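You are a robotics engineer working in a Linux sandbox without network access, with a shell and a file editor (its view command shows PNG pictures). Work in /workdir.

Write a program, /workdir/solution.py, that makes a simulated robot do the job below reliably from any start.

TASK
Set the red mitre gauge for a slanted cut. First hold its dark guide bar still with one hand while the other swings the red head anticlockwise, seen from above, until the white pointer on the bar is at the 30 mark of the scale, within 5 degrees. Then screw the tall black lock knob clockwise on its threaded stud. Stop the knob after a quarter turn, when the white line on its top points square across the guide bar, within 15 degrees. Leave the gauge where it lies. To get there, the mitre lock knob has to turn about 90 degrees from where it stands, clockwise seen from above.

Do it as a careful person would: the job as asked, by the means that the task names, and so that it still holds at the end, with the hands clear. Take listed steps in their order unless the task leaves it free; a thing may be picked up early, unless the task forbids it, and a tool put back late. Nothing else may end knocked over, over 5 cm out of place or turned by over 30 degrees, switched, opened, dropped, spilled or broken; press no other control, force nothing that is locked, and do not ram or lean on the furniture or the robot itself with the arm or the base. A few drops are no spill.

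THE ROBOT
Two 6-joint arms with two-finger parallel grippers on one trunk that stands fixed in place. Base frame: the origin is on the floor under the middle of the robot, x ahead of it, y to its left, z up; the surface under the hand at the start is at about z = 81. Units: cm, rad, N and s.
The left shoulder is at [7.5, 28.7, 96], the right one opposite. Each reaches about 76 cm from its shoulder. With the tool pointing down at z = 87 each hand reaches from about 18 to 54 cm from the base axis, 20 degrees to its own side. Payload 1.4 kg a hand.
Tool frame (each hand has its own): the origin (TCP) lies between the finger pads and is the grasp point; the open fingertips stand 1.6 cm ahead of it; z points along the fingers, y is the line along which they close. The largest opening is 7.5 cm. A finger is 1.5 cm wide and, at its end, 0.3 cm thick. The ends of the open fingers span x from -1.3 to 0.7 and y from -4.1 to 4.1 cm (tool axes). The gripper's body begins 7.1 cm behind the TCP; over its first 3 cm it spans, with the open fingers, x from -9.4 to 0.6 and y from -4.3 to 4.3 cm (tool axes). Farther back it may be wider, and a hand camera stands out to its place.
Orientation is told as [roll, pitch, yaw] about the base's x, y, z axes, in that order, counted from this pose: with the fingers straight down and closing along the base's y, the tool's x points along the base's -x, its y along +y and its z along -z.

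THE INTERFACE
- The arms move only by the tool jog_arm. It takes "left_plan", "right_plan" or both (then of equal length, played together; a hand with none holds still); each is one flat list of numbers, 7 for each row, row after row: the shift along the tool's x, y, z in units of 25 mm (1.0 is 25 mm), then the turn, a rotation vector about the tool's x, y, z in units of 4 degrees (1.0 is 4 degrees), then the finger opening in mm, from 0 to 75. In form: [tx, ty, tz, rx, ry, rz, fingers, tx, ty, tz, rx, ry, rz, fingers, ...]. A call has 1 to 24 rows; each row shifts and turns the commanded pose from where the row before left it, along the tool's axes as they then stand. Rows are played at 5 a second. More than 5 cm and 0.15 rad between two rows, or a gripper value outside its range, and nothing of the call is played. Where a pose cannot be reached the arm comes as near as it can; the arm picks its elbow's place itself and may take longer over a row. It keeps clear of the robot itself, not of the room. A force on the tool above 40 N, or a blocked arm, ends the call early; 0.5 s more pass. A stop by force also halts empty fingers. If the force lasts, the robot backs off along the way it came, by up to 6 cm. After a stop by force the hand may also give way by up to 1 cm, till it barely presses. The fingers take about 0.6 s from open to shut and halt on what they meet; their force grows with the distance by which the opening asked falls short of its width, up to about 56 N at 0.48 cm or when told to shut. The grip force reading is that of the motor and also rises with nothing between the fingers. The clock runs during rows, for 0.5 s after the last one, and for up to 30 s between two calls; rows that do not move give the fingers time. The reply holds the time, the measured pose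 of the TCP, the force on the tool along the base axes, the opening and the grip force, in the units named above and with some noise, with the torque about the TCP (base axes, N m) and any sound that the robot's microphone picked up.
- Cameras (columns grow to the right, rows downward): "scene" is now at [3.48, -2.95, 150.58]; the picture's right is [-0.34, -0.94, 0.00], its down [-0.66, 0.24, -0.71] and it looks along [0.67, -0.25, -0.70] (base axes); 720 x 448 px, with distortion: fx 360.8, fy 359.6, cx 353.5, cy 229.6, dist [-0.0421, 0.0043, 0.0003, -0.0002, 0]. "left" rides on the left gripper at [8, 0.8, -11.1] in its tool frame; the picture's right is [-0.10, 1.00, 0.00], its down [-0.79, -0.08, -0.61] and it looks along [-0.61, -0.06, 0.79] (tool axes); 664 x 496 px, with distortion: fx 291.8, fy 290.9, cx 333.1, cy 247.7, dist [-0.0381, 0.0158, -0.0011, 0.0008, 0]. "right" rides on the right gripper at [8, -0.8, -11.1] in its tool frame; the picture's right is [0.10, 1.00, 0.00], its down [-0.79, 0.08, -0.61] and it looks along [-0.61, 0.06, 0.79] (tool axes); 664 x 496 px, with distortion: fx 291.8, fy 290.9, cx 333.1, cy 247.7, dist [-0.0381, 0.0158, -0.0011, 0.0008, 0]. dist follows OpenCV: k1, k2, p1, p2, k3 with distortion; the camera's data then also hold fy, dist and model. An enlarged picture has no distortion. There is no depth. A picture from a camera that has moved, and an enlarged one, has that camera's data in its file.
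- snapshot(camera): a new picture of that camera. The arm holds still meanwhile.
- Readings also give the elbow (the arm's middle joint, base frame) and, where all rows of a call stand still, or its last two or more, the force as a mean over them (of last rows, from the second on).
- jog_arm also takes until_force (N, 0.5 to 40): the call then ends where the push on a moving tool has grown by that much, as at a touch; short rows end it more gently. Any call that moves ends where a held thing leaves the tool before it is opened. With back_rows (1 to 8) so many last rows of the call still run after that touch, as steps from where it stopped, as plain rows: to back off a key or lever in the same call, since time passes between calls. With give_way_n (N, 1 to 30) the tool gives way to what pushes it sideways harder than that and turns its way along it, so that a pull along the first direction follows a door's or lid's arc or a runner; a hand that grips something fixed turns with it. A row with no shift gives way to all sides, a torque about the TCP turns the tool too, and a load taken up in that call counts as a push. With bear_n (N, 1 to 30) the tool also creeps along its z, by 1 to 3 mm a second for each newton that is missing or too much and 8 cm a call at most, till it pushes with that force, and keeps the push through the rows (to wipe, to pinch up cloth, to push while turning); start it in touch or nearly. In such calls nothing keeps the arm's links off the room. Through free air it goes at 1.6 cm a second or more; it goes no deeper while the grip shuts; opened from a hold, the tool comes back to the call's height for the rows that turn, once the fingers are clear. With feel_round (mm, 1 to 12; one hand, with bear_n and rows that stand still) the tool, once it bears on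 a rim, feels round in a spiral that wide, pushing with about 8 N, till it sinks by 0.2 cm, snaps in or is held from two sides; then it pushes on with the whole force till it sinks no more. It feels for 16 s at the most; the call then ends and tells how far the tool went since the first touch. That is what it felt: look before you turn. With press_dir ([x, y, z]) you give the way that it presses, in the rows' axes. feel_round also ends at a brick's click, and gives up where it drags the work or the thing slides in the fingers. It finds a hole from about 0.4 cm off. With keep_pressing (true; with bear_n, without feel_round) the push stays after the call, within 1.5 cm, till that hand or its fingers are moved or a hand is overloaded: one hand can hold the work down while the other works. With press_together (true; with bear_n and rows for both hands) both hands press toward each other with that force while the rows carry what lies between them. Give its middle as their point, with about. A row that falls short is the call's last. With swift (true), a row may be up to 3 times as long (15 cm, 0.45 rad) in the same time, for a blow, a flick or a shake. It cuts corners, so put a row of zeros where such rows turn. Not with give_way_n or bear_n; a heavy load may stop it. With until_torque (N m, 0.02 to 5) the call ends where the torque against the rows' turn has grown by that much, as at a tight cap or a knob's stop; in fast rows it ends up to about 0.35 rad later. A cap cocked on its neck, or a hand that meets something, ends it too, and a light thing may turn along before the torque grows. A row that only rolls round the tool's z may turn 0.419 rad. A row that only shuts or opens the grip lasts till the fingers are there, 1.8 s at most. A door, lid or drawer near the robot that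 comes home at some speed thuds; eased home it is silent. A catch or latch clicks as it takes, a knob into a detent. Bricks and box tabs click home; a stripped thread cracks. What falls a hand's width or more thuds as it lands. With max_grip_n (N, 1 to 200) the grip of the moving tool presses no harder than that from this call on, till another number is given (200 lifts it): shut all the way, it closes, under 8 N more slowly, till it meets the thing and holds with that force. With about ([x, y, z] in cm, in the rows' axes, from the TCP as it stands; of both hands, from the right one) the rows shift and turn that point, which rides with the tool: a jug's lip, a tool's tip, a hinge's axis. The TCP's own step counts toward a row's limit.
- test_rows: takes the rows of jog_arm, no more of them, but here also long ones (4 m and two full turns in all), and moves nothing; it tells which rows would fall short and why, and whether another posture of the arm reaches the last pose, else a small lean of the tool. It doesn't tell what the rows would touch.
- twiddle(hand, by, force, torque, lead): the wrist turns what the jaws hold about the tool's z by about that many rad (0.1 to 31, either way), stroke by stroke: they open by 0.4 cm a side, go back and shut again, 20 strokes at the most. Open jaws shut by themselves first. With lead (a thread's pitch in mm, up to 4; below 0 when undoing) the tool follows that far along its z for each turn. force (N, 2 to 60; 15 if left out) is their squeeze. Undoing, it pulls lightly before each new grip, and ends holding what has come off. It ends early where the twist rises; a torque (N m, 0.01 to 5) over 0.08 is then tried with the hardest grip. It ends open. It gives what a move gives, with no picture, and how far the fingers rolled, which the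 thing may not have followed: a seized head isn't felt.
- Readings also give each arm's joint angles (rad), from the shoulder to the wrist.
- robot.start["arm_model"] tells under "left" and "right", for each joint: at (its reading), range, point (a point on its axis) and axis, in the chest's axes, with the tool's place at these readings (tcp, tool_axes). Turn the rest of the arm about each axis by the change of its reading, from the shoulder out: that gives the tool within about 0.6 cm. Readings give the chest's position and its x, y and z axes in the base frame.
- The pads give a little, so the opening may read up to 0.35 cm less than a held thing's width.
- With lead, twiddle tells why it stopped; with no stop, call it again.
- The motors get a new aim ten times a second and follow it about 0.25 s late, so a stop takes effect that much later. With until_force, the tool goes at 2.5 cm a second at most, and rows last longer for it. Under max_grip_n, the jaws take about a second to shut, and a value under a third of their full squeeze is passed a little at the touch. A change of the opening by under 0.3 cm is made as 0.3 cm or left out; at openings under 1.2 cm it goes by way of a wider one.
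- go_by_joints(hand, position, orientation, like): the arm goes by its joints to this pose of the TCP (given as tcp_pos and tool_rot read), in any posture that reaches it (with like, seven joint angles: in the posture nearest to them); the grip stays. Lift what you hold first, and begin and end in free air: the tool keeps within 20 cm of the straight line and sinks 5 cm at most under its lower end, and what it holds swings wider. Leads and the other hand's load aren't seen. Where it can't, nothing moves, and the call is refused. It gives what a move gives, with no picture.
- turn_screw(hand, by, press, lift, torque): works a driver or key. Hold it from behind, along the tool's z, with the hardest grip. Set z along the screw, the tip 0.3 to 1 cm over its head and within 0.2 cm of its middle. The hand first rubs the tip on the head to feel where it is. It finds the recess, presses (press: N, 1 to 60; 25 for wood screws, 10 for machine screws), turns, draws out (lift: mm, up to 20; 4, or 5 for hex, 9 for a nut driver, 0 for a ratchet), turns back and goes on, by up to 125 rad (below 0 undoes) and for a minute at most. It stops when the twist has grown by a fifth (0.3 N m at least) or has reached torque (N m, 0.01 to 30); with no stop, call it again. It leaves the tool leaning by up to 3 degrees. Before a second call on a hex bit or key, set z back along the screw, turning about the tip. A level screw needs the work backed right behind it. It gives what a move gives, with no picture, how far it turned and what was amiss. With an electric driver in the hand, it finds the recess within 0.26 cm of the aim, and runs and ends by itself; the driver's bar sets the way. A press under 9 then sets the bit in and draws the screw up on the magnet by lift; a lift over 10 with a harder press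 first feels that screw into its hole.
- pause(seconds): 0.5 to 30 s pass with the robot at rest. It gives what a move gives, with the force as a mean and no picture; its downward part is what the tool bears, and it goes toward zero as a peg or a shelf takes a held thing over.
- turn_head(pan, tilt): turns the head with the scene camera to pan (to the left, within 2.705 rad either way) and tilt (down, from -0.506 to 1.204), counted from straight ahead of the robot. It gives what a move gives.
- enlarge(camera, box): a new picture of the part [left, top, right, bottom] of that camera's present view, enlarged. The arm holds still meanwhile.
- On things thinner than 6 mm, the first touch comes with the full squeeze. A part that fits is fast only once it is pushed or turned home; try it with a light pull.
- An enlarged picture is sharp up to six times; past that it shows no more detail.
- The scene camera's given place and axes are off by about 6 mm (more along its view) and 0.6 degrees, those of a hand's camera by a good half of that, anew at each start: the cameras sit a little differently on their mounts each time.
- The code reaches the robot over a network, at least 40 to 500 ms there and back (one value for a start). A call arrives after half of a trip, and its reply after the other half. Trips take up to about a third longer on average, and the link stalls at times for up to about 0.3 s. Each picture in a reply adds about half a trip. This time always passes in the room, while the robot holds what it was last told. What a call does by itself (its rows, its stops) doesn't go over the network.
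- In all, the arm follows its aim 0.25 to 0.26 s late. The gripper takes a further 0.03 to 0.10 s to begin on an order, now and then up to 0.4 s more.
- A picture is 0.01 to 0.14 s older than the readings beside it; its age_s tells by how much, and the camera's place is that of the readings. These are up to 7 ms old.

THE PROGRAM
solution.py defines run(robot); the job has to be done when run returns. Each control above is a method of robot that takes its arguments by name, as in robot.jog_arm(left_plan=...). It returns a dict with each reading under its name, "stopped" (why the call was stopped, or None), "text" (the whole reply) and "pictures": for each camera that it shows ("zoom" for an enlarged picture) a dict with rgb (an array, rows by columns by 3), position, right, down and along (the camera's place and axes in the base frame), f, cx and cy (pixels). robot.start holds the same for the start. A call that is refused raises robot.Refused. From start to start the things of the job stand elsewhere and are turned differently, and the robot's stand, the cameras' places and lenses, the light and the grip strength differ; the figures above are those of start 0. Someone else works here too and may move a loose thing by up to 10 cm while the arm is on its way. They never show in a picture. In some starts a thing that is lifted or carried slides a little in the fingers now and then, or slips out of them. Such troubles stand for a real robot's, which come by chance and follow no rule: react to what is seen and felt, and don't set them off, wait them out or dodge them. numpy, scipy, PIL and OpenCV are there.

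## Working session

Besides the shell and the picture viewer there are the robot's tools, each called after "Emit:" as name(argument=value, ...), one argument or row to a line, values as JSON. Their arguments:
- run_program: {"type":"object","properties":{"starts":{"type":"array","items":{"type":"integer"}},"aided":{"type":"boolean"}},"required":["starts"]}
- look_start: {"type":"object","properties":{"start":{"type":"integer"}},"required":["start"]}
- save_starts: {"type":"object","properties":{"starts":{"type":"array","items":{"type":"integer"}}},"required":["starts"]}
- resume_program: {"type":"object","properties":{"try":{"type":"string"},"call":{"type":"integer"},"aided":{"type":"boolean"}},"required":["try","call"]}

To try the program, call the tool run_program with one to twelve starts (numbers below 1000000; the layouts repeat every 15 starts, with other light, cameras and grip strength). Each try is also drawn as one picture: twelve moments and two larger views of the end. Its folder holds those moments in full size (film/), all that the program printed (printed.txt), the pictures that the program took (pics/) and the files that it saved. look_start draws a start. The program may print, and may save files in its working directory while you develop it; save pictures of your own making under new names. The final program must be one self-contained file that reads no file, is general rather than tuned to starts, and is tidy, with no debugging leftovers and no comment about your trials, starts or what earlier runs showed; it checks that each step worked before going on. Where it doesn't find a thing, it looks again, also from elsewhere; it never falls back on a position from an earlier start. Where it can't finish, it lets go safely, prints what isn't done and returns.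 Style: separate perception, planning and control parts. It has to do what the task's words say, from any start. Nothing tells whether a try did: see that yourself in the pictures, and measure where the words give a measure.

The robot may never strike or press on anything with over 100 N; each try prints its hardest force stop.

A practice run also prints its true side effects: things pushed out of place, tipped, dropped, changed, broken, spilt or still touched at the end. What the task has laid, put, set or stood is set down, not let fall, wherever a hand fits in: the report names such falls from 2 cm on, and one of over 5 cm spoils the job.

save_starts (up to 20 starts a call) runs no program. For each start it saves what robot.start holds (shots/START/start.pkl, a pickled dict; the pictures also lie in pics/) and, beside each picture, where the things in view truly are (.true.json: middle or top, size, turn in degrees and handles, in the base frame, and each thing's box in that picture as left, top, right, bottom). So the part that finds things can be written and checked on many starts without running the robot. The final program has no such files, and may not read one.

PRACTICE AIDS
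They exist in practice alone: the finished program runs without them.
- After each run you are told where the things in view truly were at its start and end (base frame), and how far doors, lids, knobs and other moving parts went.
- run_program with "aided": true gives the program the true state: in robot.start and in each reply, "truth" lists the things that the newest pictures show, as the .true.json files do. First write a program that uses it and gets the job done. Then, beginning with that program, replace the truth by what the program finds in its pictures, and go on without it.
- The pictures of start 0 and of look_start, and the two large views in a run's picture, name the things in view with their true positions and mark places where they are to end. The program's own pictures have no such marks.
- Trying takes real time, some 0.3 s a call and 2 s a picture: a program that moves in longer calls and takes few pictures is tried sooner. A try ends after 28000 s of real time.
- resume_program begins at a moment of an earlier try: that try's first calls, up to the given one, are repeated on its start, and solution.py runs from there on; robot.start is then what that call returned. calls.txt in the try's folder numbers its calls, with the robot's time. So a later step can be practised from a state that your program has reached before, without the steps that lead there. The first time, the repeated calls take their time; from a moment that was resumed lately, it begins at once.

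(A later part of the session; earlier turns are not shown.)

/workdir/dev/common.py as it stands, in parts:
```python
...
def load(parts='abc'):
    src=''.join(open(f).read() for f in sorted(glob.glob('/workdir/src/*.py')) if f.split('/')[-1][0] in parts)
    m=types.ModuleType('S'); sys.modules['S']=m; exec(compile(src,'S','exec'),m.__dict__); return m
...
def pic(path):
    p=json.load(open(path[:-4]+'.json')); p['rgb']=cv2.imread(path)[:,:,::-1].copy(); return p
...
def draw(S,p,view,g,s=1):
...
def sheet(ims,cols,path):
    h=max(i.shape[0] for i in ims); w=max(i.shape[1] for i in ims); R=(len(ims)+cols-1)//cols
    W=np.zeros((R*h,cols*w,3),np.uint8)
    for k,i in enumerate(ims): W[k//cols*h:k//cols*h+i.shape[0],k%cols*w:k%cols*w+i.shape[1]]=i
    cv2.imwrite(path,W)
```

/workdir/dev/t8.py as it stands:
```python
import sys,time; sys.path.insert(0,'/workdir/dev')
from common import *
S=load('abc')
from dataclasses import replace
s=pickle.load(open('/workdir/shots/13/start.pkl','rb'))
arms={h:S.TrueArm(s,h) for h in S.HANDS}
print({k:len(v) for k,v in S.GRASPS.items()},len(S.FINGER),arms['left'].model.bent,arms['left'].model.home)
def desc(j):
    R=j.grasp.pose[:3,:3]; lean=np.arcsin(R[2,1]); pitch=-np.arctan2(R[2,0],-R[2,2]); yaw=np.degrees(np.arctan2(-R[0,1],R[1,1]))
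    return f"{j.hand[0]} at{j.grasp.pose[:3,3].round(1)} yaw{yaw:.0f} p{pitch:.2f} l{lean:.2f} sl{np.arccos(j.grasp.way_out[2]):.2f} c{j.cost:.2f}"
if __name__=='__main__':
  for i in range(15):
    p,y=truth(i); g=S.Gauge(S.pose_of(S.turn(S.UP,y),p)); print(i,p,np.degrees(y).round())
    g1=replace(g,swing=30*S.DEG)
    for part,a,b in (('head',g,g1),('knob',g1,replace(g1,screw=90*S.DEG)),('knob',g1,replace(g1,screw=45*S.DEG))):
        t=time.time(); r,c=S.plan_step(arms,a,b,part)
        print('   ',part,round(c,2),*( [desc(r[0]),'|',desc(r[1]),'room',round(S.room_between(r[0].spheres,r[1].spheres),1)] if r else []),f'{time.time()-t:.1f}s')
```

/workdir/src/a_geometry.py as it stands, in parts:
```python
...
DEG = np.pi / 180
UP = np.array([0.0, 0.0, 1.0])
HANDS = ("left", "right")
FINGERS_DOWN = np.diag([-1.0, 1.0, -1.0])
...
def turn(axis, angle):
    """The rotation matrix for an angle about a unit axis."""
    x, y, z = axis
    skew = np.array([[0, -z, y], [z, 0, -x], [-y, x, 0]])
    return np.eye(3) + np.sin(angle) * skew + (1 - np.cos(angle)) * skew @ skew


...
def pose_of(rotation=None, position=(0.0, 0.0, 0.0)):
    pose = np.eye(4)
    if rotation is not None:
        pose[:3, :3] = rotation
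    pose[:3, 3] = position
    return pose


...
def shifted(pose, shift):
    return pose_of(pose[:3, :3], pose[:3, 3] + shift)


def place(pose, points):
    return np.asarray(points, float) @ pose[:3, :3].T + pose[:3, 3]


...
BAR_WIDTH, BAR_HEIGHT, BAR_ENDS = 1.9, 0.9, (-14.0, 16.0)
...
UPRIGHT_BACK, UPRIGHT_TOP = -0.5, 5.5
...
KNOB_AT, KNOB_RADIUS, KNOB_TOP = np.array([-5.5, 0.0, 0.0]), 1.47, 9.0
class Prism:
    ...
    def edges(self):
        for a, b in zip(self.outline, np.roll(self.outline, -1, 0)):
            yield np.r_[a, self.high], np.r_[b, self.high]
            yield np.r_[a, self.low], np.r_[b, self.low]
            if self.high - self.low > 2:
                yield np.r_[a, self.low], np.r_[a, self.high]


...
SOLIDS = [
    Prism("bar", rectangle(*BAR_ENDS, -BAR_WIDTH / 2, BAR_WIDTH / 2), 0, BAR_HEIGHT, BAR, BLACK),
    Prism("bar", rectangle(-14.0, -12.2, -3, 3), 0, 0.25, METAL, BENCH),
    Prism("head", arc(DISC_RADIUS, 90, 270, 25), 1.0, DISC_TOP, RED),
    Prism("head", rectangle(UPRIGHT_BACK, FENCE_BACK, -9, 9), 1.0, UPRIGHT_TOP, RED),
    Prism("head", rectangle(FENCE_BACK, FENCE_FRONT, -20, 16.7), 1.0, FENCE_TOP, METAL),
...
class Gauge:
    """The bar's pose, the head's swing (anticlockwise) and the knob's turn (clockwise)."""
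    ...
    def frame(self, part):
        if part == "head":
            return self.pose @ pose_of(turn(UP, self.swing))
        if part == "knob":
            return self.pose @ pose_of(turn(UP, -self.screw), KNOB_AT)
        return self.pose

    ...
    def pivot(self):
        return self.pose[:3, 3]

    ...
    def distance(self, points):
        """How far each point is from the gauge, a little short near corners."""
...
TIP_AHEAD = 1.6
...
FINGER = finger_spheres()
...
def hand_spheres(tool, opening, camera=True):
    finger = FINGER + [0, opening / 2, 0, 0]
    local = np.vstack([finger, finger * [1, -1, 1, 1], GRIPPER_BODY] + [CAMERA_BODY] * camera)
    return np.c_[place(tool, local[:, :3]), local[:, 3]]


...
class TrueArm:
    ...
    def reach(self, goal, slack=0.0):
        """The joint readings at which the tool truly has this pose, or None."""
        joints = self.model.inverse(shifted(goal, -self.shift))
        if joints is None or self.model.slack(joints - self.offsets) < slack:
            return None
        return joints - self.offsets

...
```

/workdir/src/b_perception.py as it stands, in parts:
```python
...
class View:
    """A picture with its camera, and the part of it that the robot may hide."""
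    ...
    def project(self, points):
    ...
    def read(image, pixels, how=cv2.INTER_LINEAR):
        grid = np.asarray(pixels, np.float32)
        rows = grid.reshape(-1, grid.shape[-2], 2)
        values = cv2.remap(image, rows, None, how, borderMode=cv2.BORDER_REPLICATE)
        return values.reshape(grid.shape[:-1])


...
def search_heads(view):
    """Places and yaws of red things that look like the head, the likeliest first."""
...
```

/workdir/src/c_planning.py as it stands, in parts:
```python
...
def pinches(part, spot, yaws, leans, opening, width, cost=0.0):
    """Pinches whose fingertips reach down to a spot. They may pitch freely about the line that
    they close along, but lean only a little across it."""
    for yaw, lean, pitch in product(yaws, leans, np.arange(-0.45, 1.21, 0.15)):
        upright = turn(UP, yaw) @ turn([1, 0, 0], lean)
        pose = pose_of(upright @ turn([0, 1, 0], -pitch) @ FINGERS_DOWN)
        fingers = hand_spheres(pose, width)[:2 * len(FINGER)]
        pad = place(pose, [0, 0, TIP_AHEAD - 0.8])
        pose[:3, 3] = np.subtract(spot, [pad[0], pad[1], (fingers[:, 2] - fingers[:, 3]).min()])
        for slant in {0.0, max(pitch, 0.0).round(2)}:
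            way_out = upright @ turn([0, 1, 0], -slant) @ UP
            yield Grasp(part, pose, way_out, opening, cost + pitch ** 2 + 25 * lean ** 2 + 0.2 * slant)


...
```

```bash
cd /workdir && sed -i 's/max(pitch, 0.0).round(2)/round(max(pitch, 0.0), 2)/' src/c_planning.py && python dev/t8.py
```

```text
{'bar': 840, 'head': 560, 'knob': 480} 29 0.8690748872223436 [0.87 0.51 1.11 1.51 1.56 0.87]
0 [57.6 -0.2 81. ] 176.0
    head inf 2.4s
    knob inf 1.4s
    knob 6.08 l at[14.8 -0.2  1.8] yaw180 p0.75 l-0.30 sl0.30 c2.83 | r at[0.3 0.7 8. ] yaw-112 p1.20 l0.10 sl0.10 c1.81 room 2.9 2.2s
1 [41.8  2.  81. ] 134.0
    head 1.82 l at[14.8 -0.   1.5] yaw180 p0.75 l0.00 sl0.00 c0.59 | r at[1.  7.9 5. ] yaw-90 p0.60 l0.00 sl0.00 c0.76 room 4.2 3.7s
    knob 1.22 l at[14.6 -0.   1.6] yaw180 p0.45 l0.00 sl0.00 c0.20 | r at[-0.4  0.2  8.5] yaw-22 p0.60 l-0.10 sl0.10 c1.02 room 6.1 2.1s
    knob 0.4 l at[14.6 -0.   1.6] yaw180 p0.45 l0.00 sl0.00 c0.20 | r at[-0.1  0.3  8.3] yaw-67 p0.45 l0.00 sl0.00 c0.20 room 6.6 2.4s
2 [41.4  4.  81. ] 125.0
    head 1.82 l at[14.8 -0.   1.5] yaw180 p0.75 l0.00 sl0.00 c0.59 | r at[1.  7.9 5. ] yaw-90 p0.60 l0.00 sl0.00 c0.76 room 4.2 3.0s
    knob 0.75 l at[14.5 -0.   1.7] yaw180 p0.30 l0.00 sl0.00 c0.09 | r at[-0.5  0.2  8.2] yaw-22 p0.75 l0.00 sl0.00 c0.59 room 5.3 1.8s
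    knob 0.4 l at[14.6 -0.   1.6] yaw180 p0.45 l0.00 sl0.00 c0.20 | r at[-0.1  0.3  8.3] yaw-67 p0.45 l0.00 sl0.00 c0.20 room 7.1 2.3s
3 [ 36.8 -11.1  81. ] -76.0
    head 3.57 r at[14.5  0.   1.7] yaw-0 p-0.30 l0.00 sl0.00 c0.10 | l at[0.8 7.3 5.5] yaw90 p0.15 l-0.30 sl0.33 c3.47 room 6.2 2.5s
    knob 0.29 r at[14.5 -0.   1.7] yaw180 p0.30 l0.00 sl0.00 c0.09 | l at[-0.1 -0.3  8.3] yaw68 p0.45 l0.00 sl0.00 c0.20 room 6.9 2.1s
    knob 0.29 r at[14.5 -0.   1.7] yaw180 p0.30 l0.00 sl0.00 c0.09 | l at[-0.3 -0.1  8.3] yaw23 p0.45 l0.00 sl0.00 c0.20 room 6.9 2.6s
4 [ 38.6 -20.8  81. ] -148.0
    head 5.56 r at[14.8  0.2  1.8] yaw180 p0.75 l0.30 sl0.30 c2.93 | l at[ 0.9 -7.9  5.3] yaw90 p0.60 l-0.20 sl0.20 c1.36 room 3.1 3.1s
    knob inf 1.3s
    knob 0.98 r at[14.5 -0.   1.7] yaw180 p0.30 l0.00 sl0.00 c0.09 | l at[ 0.2 -0.6  8.1] yaw112 p0.90 l0.00 sl0.00 c0.83 room 5.4 1.7s
5 [59.  -5.4 81. ] -127.0
    head 5.43 r at[14.8  0.1  1.7] yaw180 p0.75 l0.20 sl0.20 c1.57 | l at[ 0.9 -7.9  5.3] yaw90 p0.75 l-0.20 sl0.20 c2.07 room 2.5 2.1s
    knob inf 0.9s
    knob 1.42 r at[14.5 -0.   1.7] yaw180 p0.30 l0.00 sl0.00 c0.09 | l at[ 0.3 -0.6  8. ] yaw112 p1.05 l0.00 sl0.00 c1.26 room 5.3 1.0s
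6 [40.4 14.6 81. ] -88.0
    head 1.12 r at[14.8 -0.   1.5] yaw180 p0.75 l0.00 sl0.00 c0.59 | l at[1.  7.3 5.2] yaw90 p0.15 l-0.10 sl0.18 c0.42 room 5.1 4.2s
    knob 0.21 r at[14.5 -0.   1.7] yaw180 p0.30 l0.00 sl0.00 c0.09 | l at[ 0.1 -0.2  8.4] yaw112 p0.30 l0.00 sl0.00 c0.09 room 5.6 1.9s
    knob 0.25 r at[14.5 -0.   1.7] yaw180 p0.30 l0.00 sl0.00 c0.09 | l at[ 0.1 -0.2  8.4] yaw112 p0.30 l0.00 sl0.30 c0.15 room 5.7 2.4s
7 [47.8  0.8 81. ] 148.0
    head 1.82 l at[14.8 -0.   1.5] yaw180 p0.75 l0.00 sl0.00 c0.59 | r at[1.  7.9 5. ] yaw-90 p0.60 l0.00 sl0.00 c0.76 room 4.2 2.8s
    knob 5.22 l at[14.8 -0.2  1.8] yaw180 p0.75 l-0.30 sl0.30 c2.83 | r at[-0.2  0.4  8.3] yaw-67 p0.60 l0.00 sl0.60 c0.95 room 2.9 3.1s
    knob 0.91 l at[14.6 -0.   1.6] yaw180 p0.45 l0.00 sl0.00 c0.20 | r at[-0.2  0.5  8.2] yaw-67 p0.75 l0.00 sl0.75 c0.71 room 6.2 2.0s
8 [ 41.1 -10.7  81. ] 100.0
    head 1.81 l at[14.8 -0.   1.5] yaw180 p0.75 l0.00 sl0.00 c0.59 | r at[1.  7.9 5. ] yaw-90 p0.60 l0.00 sl0.00 c0.76 room 4.2 3.9s
    knob 0.27 l at[14.5 -0.   1.7] yaw180 p0.30 l0.00 sl0.00 c0.09 | r at[-0.2  0.1  8.4] yaw-22 p0.30 l0.00 sl0.00 c0.12 room 5.4 1.9s
    knob 0.29 l at[14.6 -0.   1.6] yaw180 p0.45 l0.00 sl0.00 c0.20 | r at[-0.1  0.2  8.4] yaw-67 p0.30 l0.00 sl0.00 c0.09 room 7.3 2.4s
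9 [42.2 -2.7 81. ] 149.0
    head 1.82 l at[14.8 -0.   1.5] yaw180 p0.75 l0.00 sl0.00 c0.59 | r at[1.  7.9 5. ] yaw-90 p0.60 l0.00 sl0.00 c0.76 room 4.2 4.6s
    knob 1.6 l at[14.8 -0.   1.5] yaw180 p0.75 l0.00 sl0.00 c0.59 | r at[-0.1  0.2  8.4] yaw-67 p0.30 l0.00 sl0.30 c1.00 room 5.8 2.5s
    knob 0.49 l at[14.6 -0.   1.6] yaw180 p0.45 l0.00 sl0.00 c0.20 | r at[-0.1  0.3  8.3] yaw-67 p0.45 l0.00 sl0.45 c0.29 room 6.4 2.4s
10 [53.4 -2.2 81. ] -119.0
    head 5.4 r at[14.8  0.1  1.7] yaw180 p0.75 l0.20 sl0.20 c1.57 | l at[ 0.9 -7.9  5.5] yaw90 p0.60 l-0.30 sl0.30 c2.61 room 3.1 4.1s
    knob 2.61 r at[14.6 -0.   1.6] yaw180 p0.45 l0.00 sl0.00 c0.20 | l at[ 0.3 -0.7  8. ] yaw112 p1.20 l0.10 sl0.10 c2.39 room 5.7 1.0s
    knob 0.57 r at[14.5 -0.   1.7] yaw180 p0.30 l0.00 sl0.00 c0.09 | l at[ 0.2 -0.4  8.3] yaw112 p0.60 l0.00 sl0.60 c0.48 room 6.2 1.3s
11 [46.6 -1.1 81. ] 69.0
    head 3.09 l at[14.8  0.1  1.7] yaw180 p0.60 l0.10 sl0.10 c1.20 | r at[1.  7.9 5.2] yaw-90 p0.60 l0.10 sl0.10 c1.20 room 3.9 2.3s
    knob 0.78 l at[12.7  0.1  1.8] yaw180 p0.30 l0.10 sl0.10 c0.42 | r at[-0.4 -0.2  8.3] yaw23 p0.60 l0.00 sl0.00 c0.36 room 6.0 1.7s
    knob 0.65 l at[14.5  0.1  1.8] yaw180 p0.30 l0.10 sl0.10 c0.45 | r at[-0.3  0.1  8.3] yaw-22 p0.45 l0.00 sl0.00 c0.20 room 6.5 2.2s
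12 [ 48.7 -11.2  81. ] -135.0
    head 5.39 r at[14.8  0.1  1.7] yaw180 p0.75 l0.20 sl0.20 c1.57 | l at[ 0.9 -7.9  5.5] yaw90 p0.60 l-0.30 sl0.30 c2.61 room 3.1 4.4s
    knob inf 1.2s
    knob 0.82 r at[14.5 -0.   1.7] yaw180 p0.30 l0.00 sl0.00 c0.09 | l at[ 0.2 -0.5  8.2] yaw112 p0.75 l0.00 sl0.75 c0.71 room 5.6 1.4s
13 [ 37. -13.  81.] 130.0
    head 1.82 l at[14.8 -0.   1.5] yaw180 p0.75 l0.00 sl0.00 c0.59 | r at[1.  7.9 5. ] yaw-90 p0.60 l0.00 sl0.00 c0.76 room 4.2 5.0s
    knob 0.62 l at[14.8 -0.   1.6] yaw180 p0.60 l0.00 sl0.00 c0.36 | r at[-0.   0.1  8.3] yaw-67 p0.15 l0.00 sl0.00 c0.21 room 5.4 2.3s
    knob 0.29 l at[14.6 -0.   1.6] yaw180 p0.45 l0.00 sl0.00 c0.20 | r at[-0.1  0.2  8.4] yaw-67 p0.30 l0.00 sl0.00 c0.09 room 6.7 2.7s
14 [ 57.6 -17.2  81. ] -86.0
    head inf 1.1s
    knob inf 0.7s
    knob 2.58 r at[14.4 -0.2  1.9] yaw-0 p-0.15 l0.20 sl0.20 c1.26 | l at[-0.3 -0.6  8. ] yaw68 p1.05 l0.00 sl1.05 c1.31 room 5.9 1.0s
```

```bash
cd /workdir && cat > src/c_planning.py <<'E'
# ======================================================================================
# Planning
# ======================================================================================

HOVER = 8.0          # how far back from its place on the gauge a hand starts and ends
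ARM_GAP = 2.5        # the least room between the two arms
JOINT_SLACK = 0.1    # the least way that a joint keeps from its ends
PITCHES = np.arange(-3, 9) * 0.15


@dataclass(frozen=True, eq=False)
class Grasp:
    """A hand's place on a part of the gauge and its way there, told in that part's frame."""
    part: str
    pose: np.ndarray
    stand_off: np.ndarray
    way_out: np.ndarray
    opening: float
    cost: float

    def on(self, gauge):
        return gauge.frame(self.part) @ self.pose

    def off(self, gauge, back):
        return gauge.frame(self.part) @ shifted(self.pose, self.stand_off + back * self.way_out)


def tool_over(spot, rotation, opening):
    """The pose that has the fingers' pads over a spot and their lowest point level with it."""
    fingers = hand_spheres(pose_of(rotation), opening)[:2 * len(FINGER)]
    x, y, _ = rotation @ [0, 0, TIP_AHEAD - 0.8]
    return pose_of(rotation, np.subtract(spot, [x, y, (fingers[:, 2] - fingers[:, 3]).min()]))


def pinches(part, spot, yaws, leans, opening, width):
    """Pinches may pitch freely about the line that they close along, but lean little across it."""
    for yaw, lean, pitch in product(yaws, leans, PITCHES):
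        upright = turn(UP, yaw) @ turn([1, 0, 0], lean)
        pose = tool_over(spot, upright @ turn([0, 1, 0], -pitch) @ FINGERS_DOWN, width)
        for slant in (0, pitch) if pitch > 0.4 else (0,):
            way_out = upright @ turn([0, 1, 0], -slant) @ UP
            yield Grasp(part, pose, np.zeros(3), way_out, opening, pitch ** 2 + 25 * lean ** 2 + 0.2 * slant)


def pushes(side):
    """Shut fingers against the back of the head's red upright, near one of its ends."""
    for yaw, lean, pitch in product(np.arange(0, 360, 20) * DEG, (-0.4, -0.2, 0, 0.2, 0.4), PITCHES[1:-1]):
        rotation = turn(UP, yaw) @ turn([1, 0, 0], lean) @ turn([0, 1, 0], -pitch) @ FINGERS_DOWN
        pose = tool_over((0, 7.7 * side, 3.0), rotation, 0)
        x, y, z, radius = hand_spheres(pose, 0)[:2 * len(FINGER)].T
        above = np.maximum(z - UPRIGHT_TOP, 0)
        forward = np.where(above < radius, x + np.sqrt(np.maximum(radius ** 2 - above ** 2, 0)), -np.inf)
        touching = forward > forward.max() - 0.25
        pose[:2, 3] += UPRIGHT_BACK - forward.max(), 7.7 * side - y[touching].mean()
        overhang = max(-rotation[0, 2], 0)
        if overhang < 0.65:
            for slant in (0, 1) if pitch > 0.4 else (0,):
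                yield Grasp("head", pose, np.array([-1.3, 0, 0]), -rotation[:, 2] if slant else UP, 0.0,
                            pitch ** 2 + 2 * lean ** 2 + 3 * overhang ** 2 + 0.1 * slant)


def grasps_on(part, anticlockwise=True):
    if part == "head":
        return list(pushes(-1 if anticlockwise else 1))
    if part == "knob":
        flats = (22.5 + 45 * np.arange(8)) * DEG
        return list(pinches(part, (0, 0, 6.7), flats, (-0.1, 0, 0.1), 5.4, 2 * KNOB_RADIUS))
    return [grasp for x in (14.3, 12.5, 10.5)
            for grasp in pinches(part, (x, 0, 0), (0, np.pi), np.arange(-3, 4) * 0.1, 4.6, BAR_WIDTH)]


def room_between(spheres, others):
    return (cdist(spheres[:, :3], others[:, :3]) - spheres[:, 3:] - others[:, 3]).min()


def between(start, end, share):
    return replace(start, swing=start.swing + share * (end.swing - start.swing),
                   screw=start.screw + share * (end.screw - start.screw))


@dataclass(frozen=True, eq=False)
class Job:
    """One hand's part in a step: its grasp, and the room that it takes up."""
    hand: str
    grasp: Grasp
    spheres: np.ndarray
    cost: float


def job_for(hand, arm, grasp, start, end):
    """Check a grasp on the way in, through the stroke and on the way out. None if it won't do."""
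    ends = (start,) if grasp.part == "bar" else (start, end)
    stages = [(gauge, back) for back in (0, HOVER, HOVER / 2, 1.5) for gauge in ends]
    if grasp.part != "bar":
        stages += [(between(start, end, share), None) for share in (0.5, 1.1)]
    postures = []
    for gauge, back in stages:
        postures.append(arm.reach(grasp.on(gauge) if back is None else grasp.off(gauge, back), JOINT_SLACK))
        if postures[-1] is None:
            return None
    taken, tightest = [], np.inf
    for (gauge, back), joints in zip(stages, postures):
        spheres = arm.spheres(joints, grasp.opening)
        room = gauge.distance(spheres[:, :3]) - spheres[:, 3]
        bulk = spheres[:, 3] > 1.2
        above = spheres[bulk, 2] - spheres[bulk, 3] - gauge.pivot[2]
        tightest = min(tightest, room[bulk].min() + (back is None) * 0.5, above.min())
        if tightest < 1.0 or (back is not None and room.min() < 0.6):
            return None
        if back == 0 or grasp.part != "bar":
            taken.append(spheres)
    slack = min(arm.model.slack(joints) for joints in postures)
    cost = grasp.cost + 20 * max(0.35 - slack, 0) ** 2 + 0.4 * max(2.5 - tightest, 0) ** 2
    return Job(hand, grasp, np.vstack(taken), cost)


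def plan_step(arms, start, end, part):
    """The cheapest pair of jobs, one hand holding the bar and the other turning the part."""
    best, best_cost = None, np.inf
    on_bar, on_part = grasps_on("bar"), grasps_on(part, end.swing > start.swing)
    for holder, worker in (HANDS, HANDS[::-1]):
        holds, works = (sorted(filter(None, (job_for(hand, arms[hand], grasp, start, goal) for grasp in grasps)),
                               key=lambda job: job.cost)
                        for hand, grasps, goal in ((holder, on_bar, start), (worker, on_part, end)))
        for hold, work in product(holds, works):
            if hold.cost + work.cost < best_cost:
                room = room_between(hold.spheres, work.spheres)
                cost = hold.cost + work.cost + 0.15 * max(6 - room, 0) ** 2
                if room > ARM_GAP and cost < best_cost:
                    best, best_cost = (hold, work), cost
    return best, best_cost
E
sed -i 's/^print({k:len.*//' dev/t8.py; sed -i "s/,('knob',g1,replace(g1,screw=90\*S.DEG)),('knob',g1,replace(g1,screw=45\*S.DEG))/,('head',replace(g,swing=37*S.DEG),g1)/" dev/t8.py; python dev/t8.py
```

```text
0 [57.6 -0.2 81. ] 176.0
    head 4.79 r at[14.8  0.1  1.6] yaw180 p0.75 l0.10 sl0.10 c0.82 | l at[-2.  -7.5  4.6] yaw140 p0.75 l-0.20 sl0.77 c2.13 room 2.5 2.0s
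    head inf 1.5s
1 [41.8  2.  81. ] 134.0
    head 1.89 l at[14.8 -0.   1.5] yaw180 p0.75 l0.00 sl0.00 c0.59 | r at[-1.6 -8.1  4.6] yaw-100 p0.60 l0.20 sl0.63 c1.30 room 6.1 3.4s
    head 0.69 l at[14.6 -0.   1.6] yaw180 p0.45 l0.00 sl0.00 c0.20 | r at[-1.6  7.4  4.7] yaw140 p-0.15 l0.20 sl0.00 c0.49 room 7.2 3.1s
2 [41.4  4.  81. ] 125.0
    head 1.89 l at[14.8 -0.   1.5] yaw180 p0.75 l0.00 sl0.00 c0.59 | r at[-1.6 -8.1  4.6] yaw-100 p0.60 l0.20 sl0.63 c1.30 room 6.1 3.0s
    head 0.69 l at[14.6 -0.   1.6] yaw180 p0.45 l0.00 sl0.00 c0.20 | r at[-1.6  7.4  4.7] yaw140 p-0.15 l0.20 sl0.00 c0.49 room 7.2 3.3s
3 [ 36.8 -11.1  81. ] -76.0
    head 0.5 r at[14.5  0.   1.7] yaw-0 p-0.30 l0.00 sl0.00 c0.10 | l at[-1.5 -7.4  4.7] yaw-80 p0.30 l0.20 sl0.00 c0.23 room 4.9 5.8s
    head 0.28 r at[14.4  0.   1.6] yaw-0 p-0.15 l0.00 sl0.00 c0.02 | l at[-1.4  7.4  4.7] yaw100 p-0.15 l-0.20 sl0.00 c0.26 room 6.1 4.7s
4 [ 38.6 -20.8  81. ] -148.0
    head 1.02 r at[14.6  0.1  1.8] yaw180 p0.45 l0.10 sl0.10 c0.45 | l at[-1.4 -8.   4.6] yaw160 p-0.00 l-0.40 sl0.00 c0.43 room 5.0 5.7s
    head inf 2.7s
5 [59.  -5.4 81. ] -127.0
    head 1.24 r at[14.8 -0.   1.6] yaw180 p0.60 l0.00 sl0.00 c0.36 | l at[-1.8 -8.3  4.6] yaw60 p0.75 l-0.20 sl0.77 c0.86 room 5.6 3.3s
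    head inf 1.3s
6 [40.4 14.6 81. ] -88.0
    head 0.83 r at[14.8 -0.   1.6] yaw180 p0.60 l0.00 sl0.00 c0.36 | l at[-1.8 -8.3  4.7] yaw60 p0.45 l-0.20 sl0.00 c0.31 room 5.0 9.2s
    head 0.44 r at[14.6 -0.   1.6] yaw180 p0.45 l0.00 sl0.00 c0.20 | l at[-1.6  7.9  4.7] yaw120 p-0.30 l-0.20 sl0.00 c0.23 room 11.2 3.7s
7 [47.8  0.8 81. ] 148.0
    head 4.22 r at[12.6  0.2  1.9] yaw-0 p-0.15 l-0.20 sl0.20 c1.02 | l at[-2.  -7.7  4.6] yaw140 p0.60 l0.00 sl0.60 c1.72 room 2.9 5.6s
    head 1.4 l at[14.6 -0.   1.6] yaw180 p0.45 l0.00 sl0.00 c0.20 | r at[-1.6  7.7  4.7] yaw-160 p0.45 l0.40 sl0.00 c1.20 room 10.9 3.1s
8 [ 41.1 -10.7  81. ] 100.0
    head 0.9 l at[14.8 -0.   1.5] yaw180 p0.75 l0.00 sl0.00 c0.59 | r at[-1.6 -7.7  4.7] yaw-120 p0.30 l0.20 sl0.00 c0.26 room 5.4 3.8s
    head 0.61 l at[14.6 -0.   1.6] yaw180 p0.45 l0.00 sl0.00 c0.20 | r at[-1.5  8.   4.7] yaw160 p-0.30 l0.20 sl0.00 c0.41 room 11.3 3.4s
9 [42.2 -2.7 81. ] 149.0
    head 1.49 l at[14.8 -0.   1.5] yaw180 p0.75 l0.00 sl0.00 c0.59 | r at[-1.7 -7.9  4.7] yaw-120 p0.45 l0.20 sl0.49 c0.80 room 5.2 4.2s
    head 0.96 l at[14.6 -0.   1.6] yaw180 p0.45 l0.00 sl0.00 c0.20 | r at[-1.7  7.4  4.7] yaw120 p-0.30 l0.20 sl0.00 c0.76 room 6.7 3.2s
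10 [53.4 -2.2 81. ] -119.0
    head 0.71 r at[14.6 -0.   1.6] yaw180 p0.45 l0.00 sl0.00 c0.20 | l at[-1.6 -8.1  4.6] yaw140 p-0.00 l-0.40 sl0.00 c0.46 room 5.4 4.0s
    head inf 1.6s
11 [46.6 -1.1 81. ] 69.0
    head 1.15 l at[12.6  0.1  1.8] yaw-0 p-0.15 l-0.10 sl0.10 c0.32 | r at[-1.9 -7.3  4.6] yaw-60 p0.60 l0.40 sl0.71 c0.82 room 5.8 2.4s
    head 1.14 l at[12.6  0.1  1.8] yaw-0 p-0.15 l-0.10 sl0.10 c0.32 | r at[-2.3  7.4  4.7] yaw-20 p0.45 l-0.40 sl0.00 c0.81 room 5.7 3.6s
12 [ 48.7 -11.2  81. ] -135.0
    head 0.72 r at[14.8 -0.   1.6] yaw180 p0.60 l0.00 sl0.00 c0.36 | l at[-1.5 -8.   4.7] yaw140 p0.15 l-0.40 sl0.00 c0.36 room 5.8 4.0s
    head inf 1.9s
13 [ 37. -13.  81.] 130.0
    head 0.86 l at[14.8 -0.   1.5] yaw180 p0.75 l0.00 sl0.00 c0.59 | r at[-1.5 -7.6  4.7] yaw-100 p0.30 l0.20 sl0.00 c0.26 room 5.8 5.4s
    head 0.45 l at[14.6 -0.   1.6] yaw180 p0.45 l0.00 sl0.00 c0.20 | r at[-1.5  7.7  4.6] yaw120 p-0.15 l0.00 sl0.00 c0.24 room 6.0 4.0s
14 [ 57.6 -17.2  81. ] -86.0
    head 2.58 r at[14.6 -0.1  1.9] yaw180 p0.45 l-0.20 sl0.20 c1.39 | l at[-2.1 -7.9  4.4] yaw40 p0.90 l-0.40 sl0.00 c1.16 room 5.5 3.5s
    head inf 1.4s
```

```bash
cd /workdir && python -c "
import cv2
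im=cv2.imread('runs/007_start13/pics/007_scene.png'); cv2.imwrite('dev/a.png',cv2.resize(im,None,fx=2,fy=2,interpolation=cv2.INTER_CUBIC))"; ls runs/005_start*/pics | head -50; cat runs/007_start13/pics/007_scene.json
```

```text
runs/005_start1/pics:
000_left.json
000_left.png
000_right.json
000_right.png
000_scene.json
000_scene.png
004_scene.json
004_scene.png
005_zoom.json
005_zoom.png
007_left.json
007_left.png
009_left.json
009_left.png
011_left.json
011_left.png
014_left.json
014_left.png
016_left.json
016_left.png
018_left.json
018_left.png
020_left.json
020_left.png
023_left.json
023_left.png
025_left.json
025_left.png
028_right.json
028_right.png
031_right.json
031_right.png
033_right.json
033_right.png
035_right.json
035_right.png
037_right.json
037_right.png
040_right.json
040_right.png
042_right.json
042_right.png
044_right.json
044_right.png
046_right.json
046_right.png

runs/005_start7/pics:
000_left.json
{"position": [2.81, 0.0, 148.92], "right": [-0.0005, -1.0, 0.0], "down": [-0.8308, 0.0004, -0.5565], "along": [0.5565, -0.0003, -0.8308], "f": 335.4, "cx": 353.5, "cy": 229.6, "fy": 334.4, "dist": [-0.0421, 0.0043, 0.0003, -0.0002, 0], "model": "radial", "age_s": 0.043}
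```

View /workdir/dev/a.png

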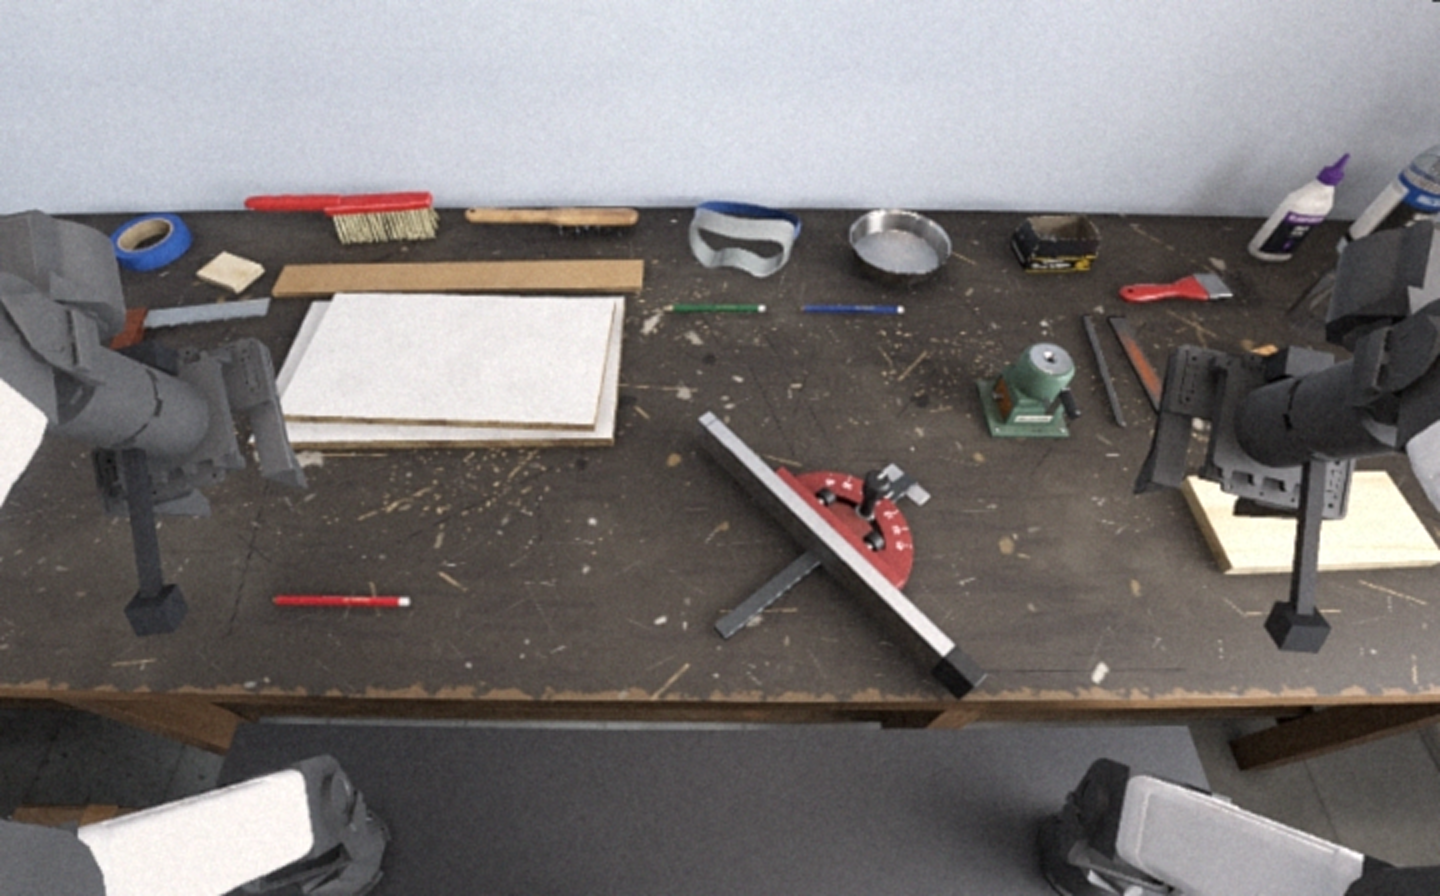

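```bash
cd /workdir && cat >> src/b_perception.py <<'E'


def find_clutter(view, gauge):
    """Columns (x, y, top) for the other things on the bench. Each is as tall as the picture
    allows: as far up as it shows nothing of the bare bench."""
    spots = np.array([(x, y, gauge.pivot[2]) for x in range(28, 92, 2) for y in range(-70, 71, 2)], float)
    pixels = view.project(spots[:, None] + np.arange(15)[:, None] * UP)
    light, redness, blueness = (cv2.medianBlur(image, 5) - np.median(view.read(image, pixels[:, 0]))
                                for image in (view.light, view.redness, view.blueness))
    unlike = (light > 0.5) | (light < -0.7) | (np.abs(redness) > 0.045) | (np.abs(blueness) > 0.09)
    covered = cv2.morphologyEx(unlike.astype(np.uint8), cv2.MORPH_OPEN, np.ones((3, 3)))
    covered = cv2.morphologyEx(covered, cv2.MORPH_CLOSE, np.ones((7, 7))) | view.hidden
    for solid in SOLIDS:
        corners = place(gauge.frame(solid.part), [end for edge in solid.edges() for end in edge])
        hull = cv2.convexHull(view.project(corners).astype(np.int32))
        cv2.fillConvexPoly(covered, hull, 0)
        cv2.polylines(covered, [hull], True, 0, 9)
    heights = view.read(covered, pixels, cv2.INTER_NEAREST).cumprod(1).sum(1)
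    return (spots + heights[:, None] * UP)[heights > 1]
E
cat > dev/t9.py <<'E'
import sys,time; sys.path.insert(0,'/workdir/dev')
from common import *
S=load('ab')
ims=[]
for path in sys.argv[1:]:
    p=pic(path); v=S.View(p); H=S.search_heads(v); g=S.Gauge(S.pose_of(S.turn(S.UP,H[0][2]),H[0][1]))
    c=S.find_clutter(v,g); im=draw(S,p,v,None,1)
    for q in c:
        a,b=v.project(np.array([[q[0],q[1],81],q])).astype(int); cv2.circle(im,tuple(a),1,(0,int(255-(q[2]-81)*17),255),-1)
    ims.append(im)
sheet(ims,2,'/workdir/dev/a.png')
E
python dev/t9.py runs/007_start13/pics/007_scene.png runs/005_start*/pics/004_scene.png
```

```text
(no output)
```

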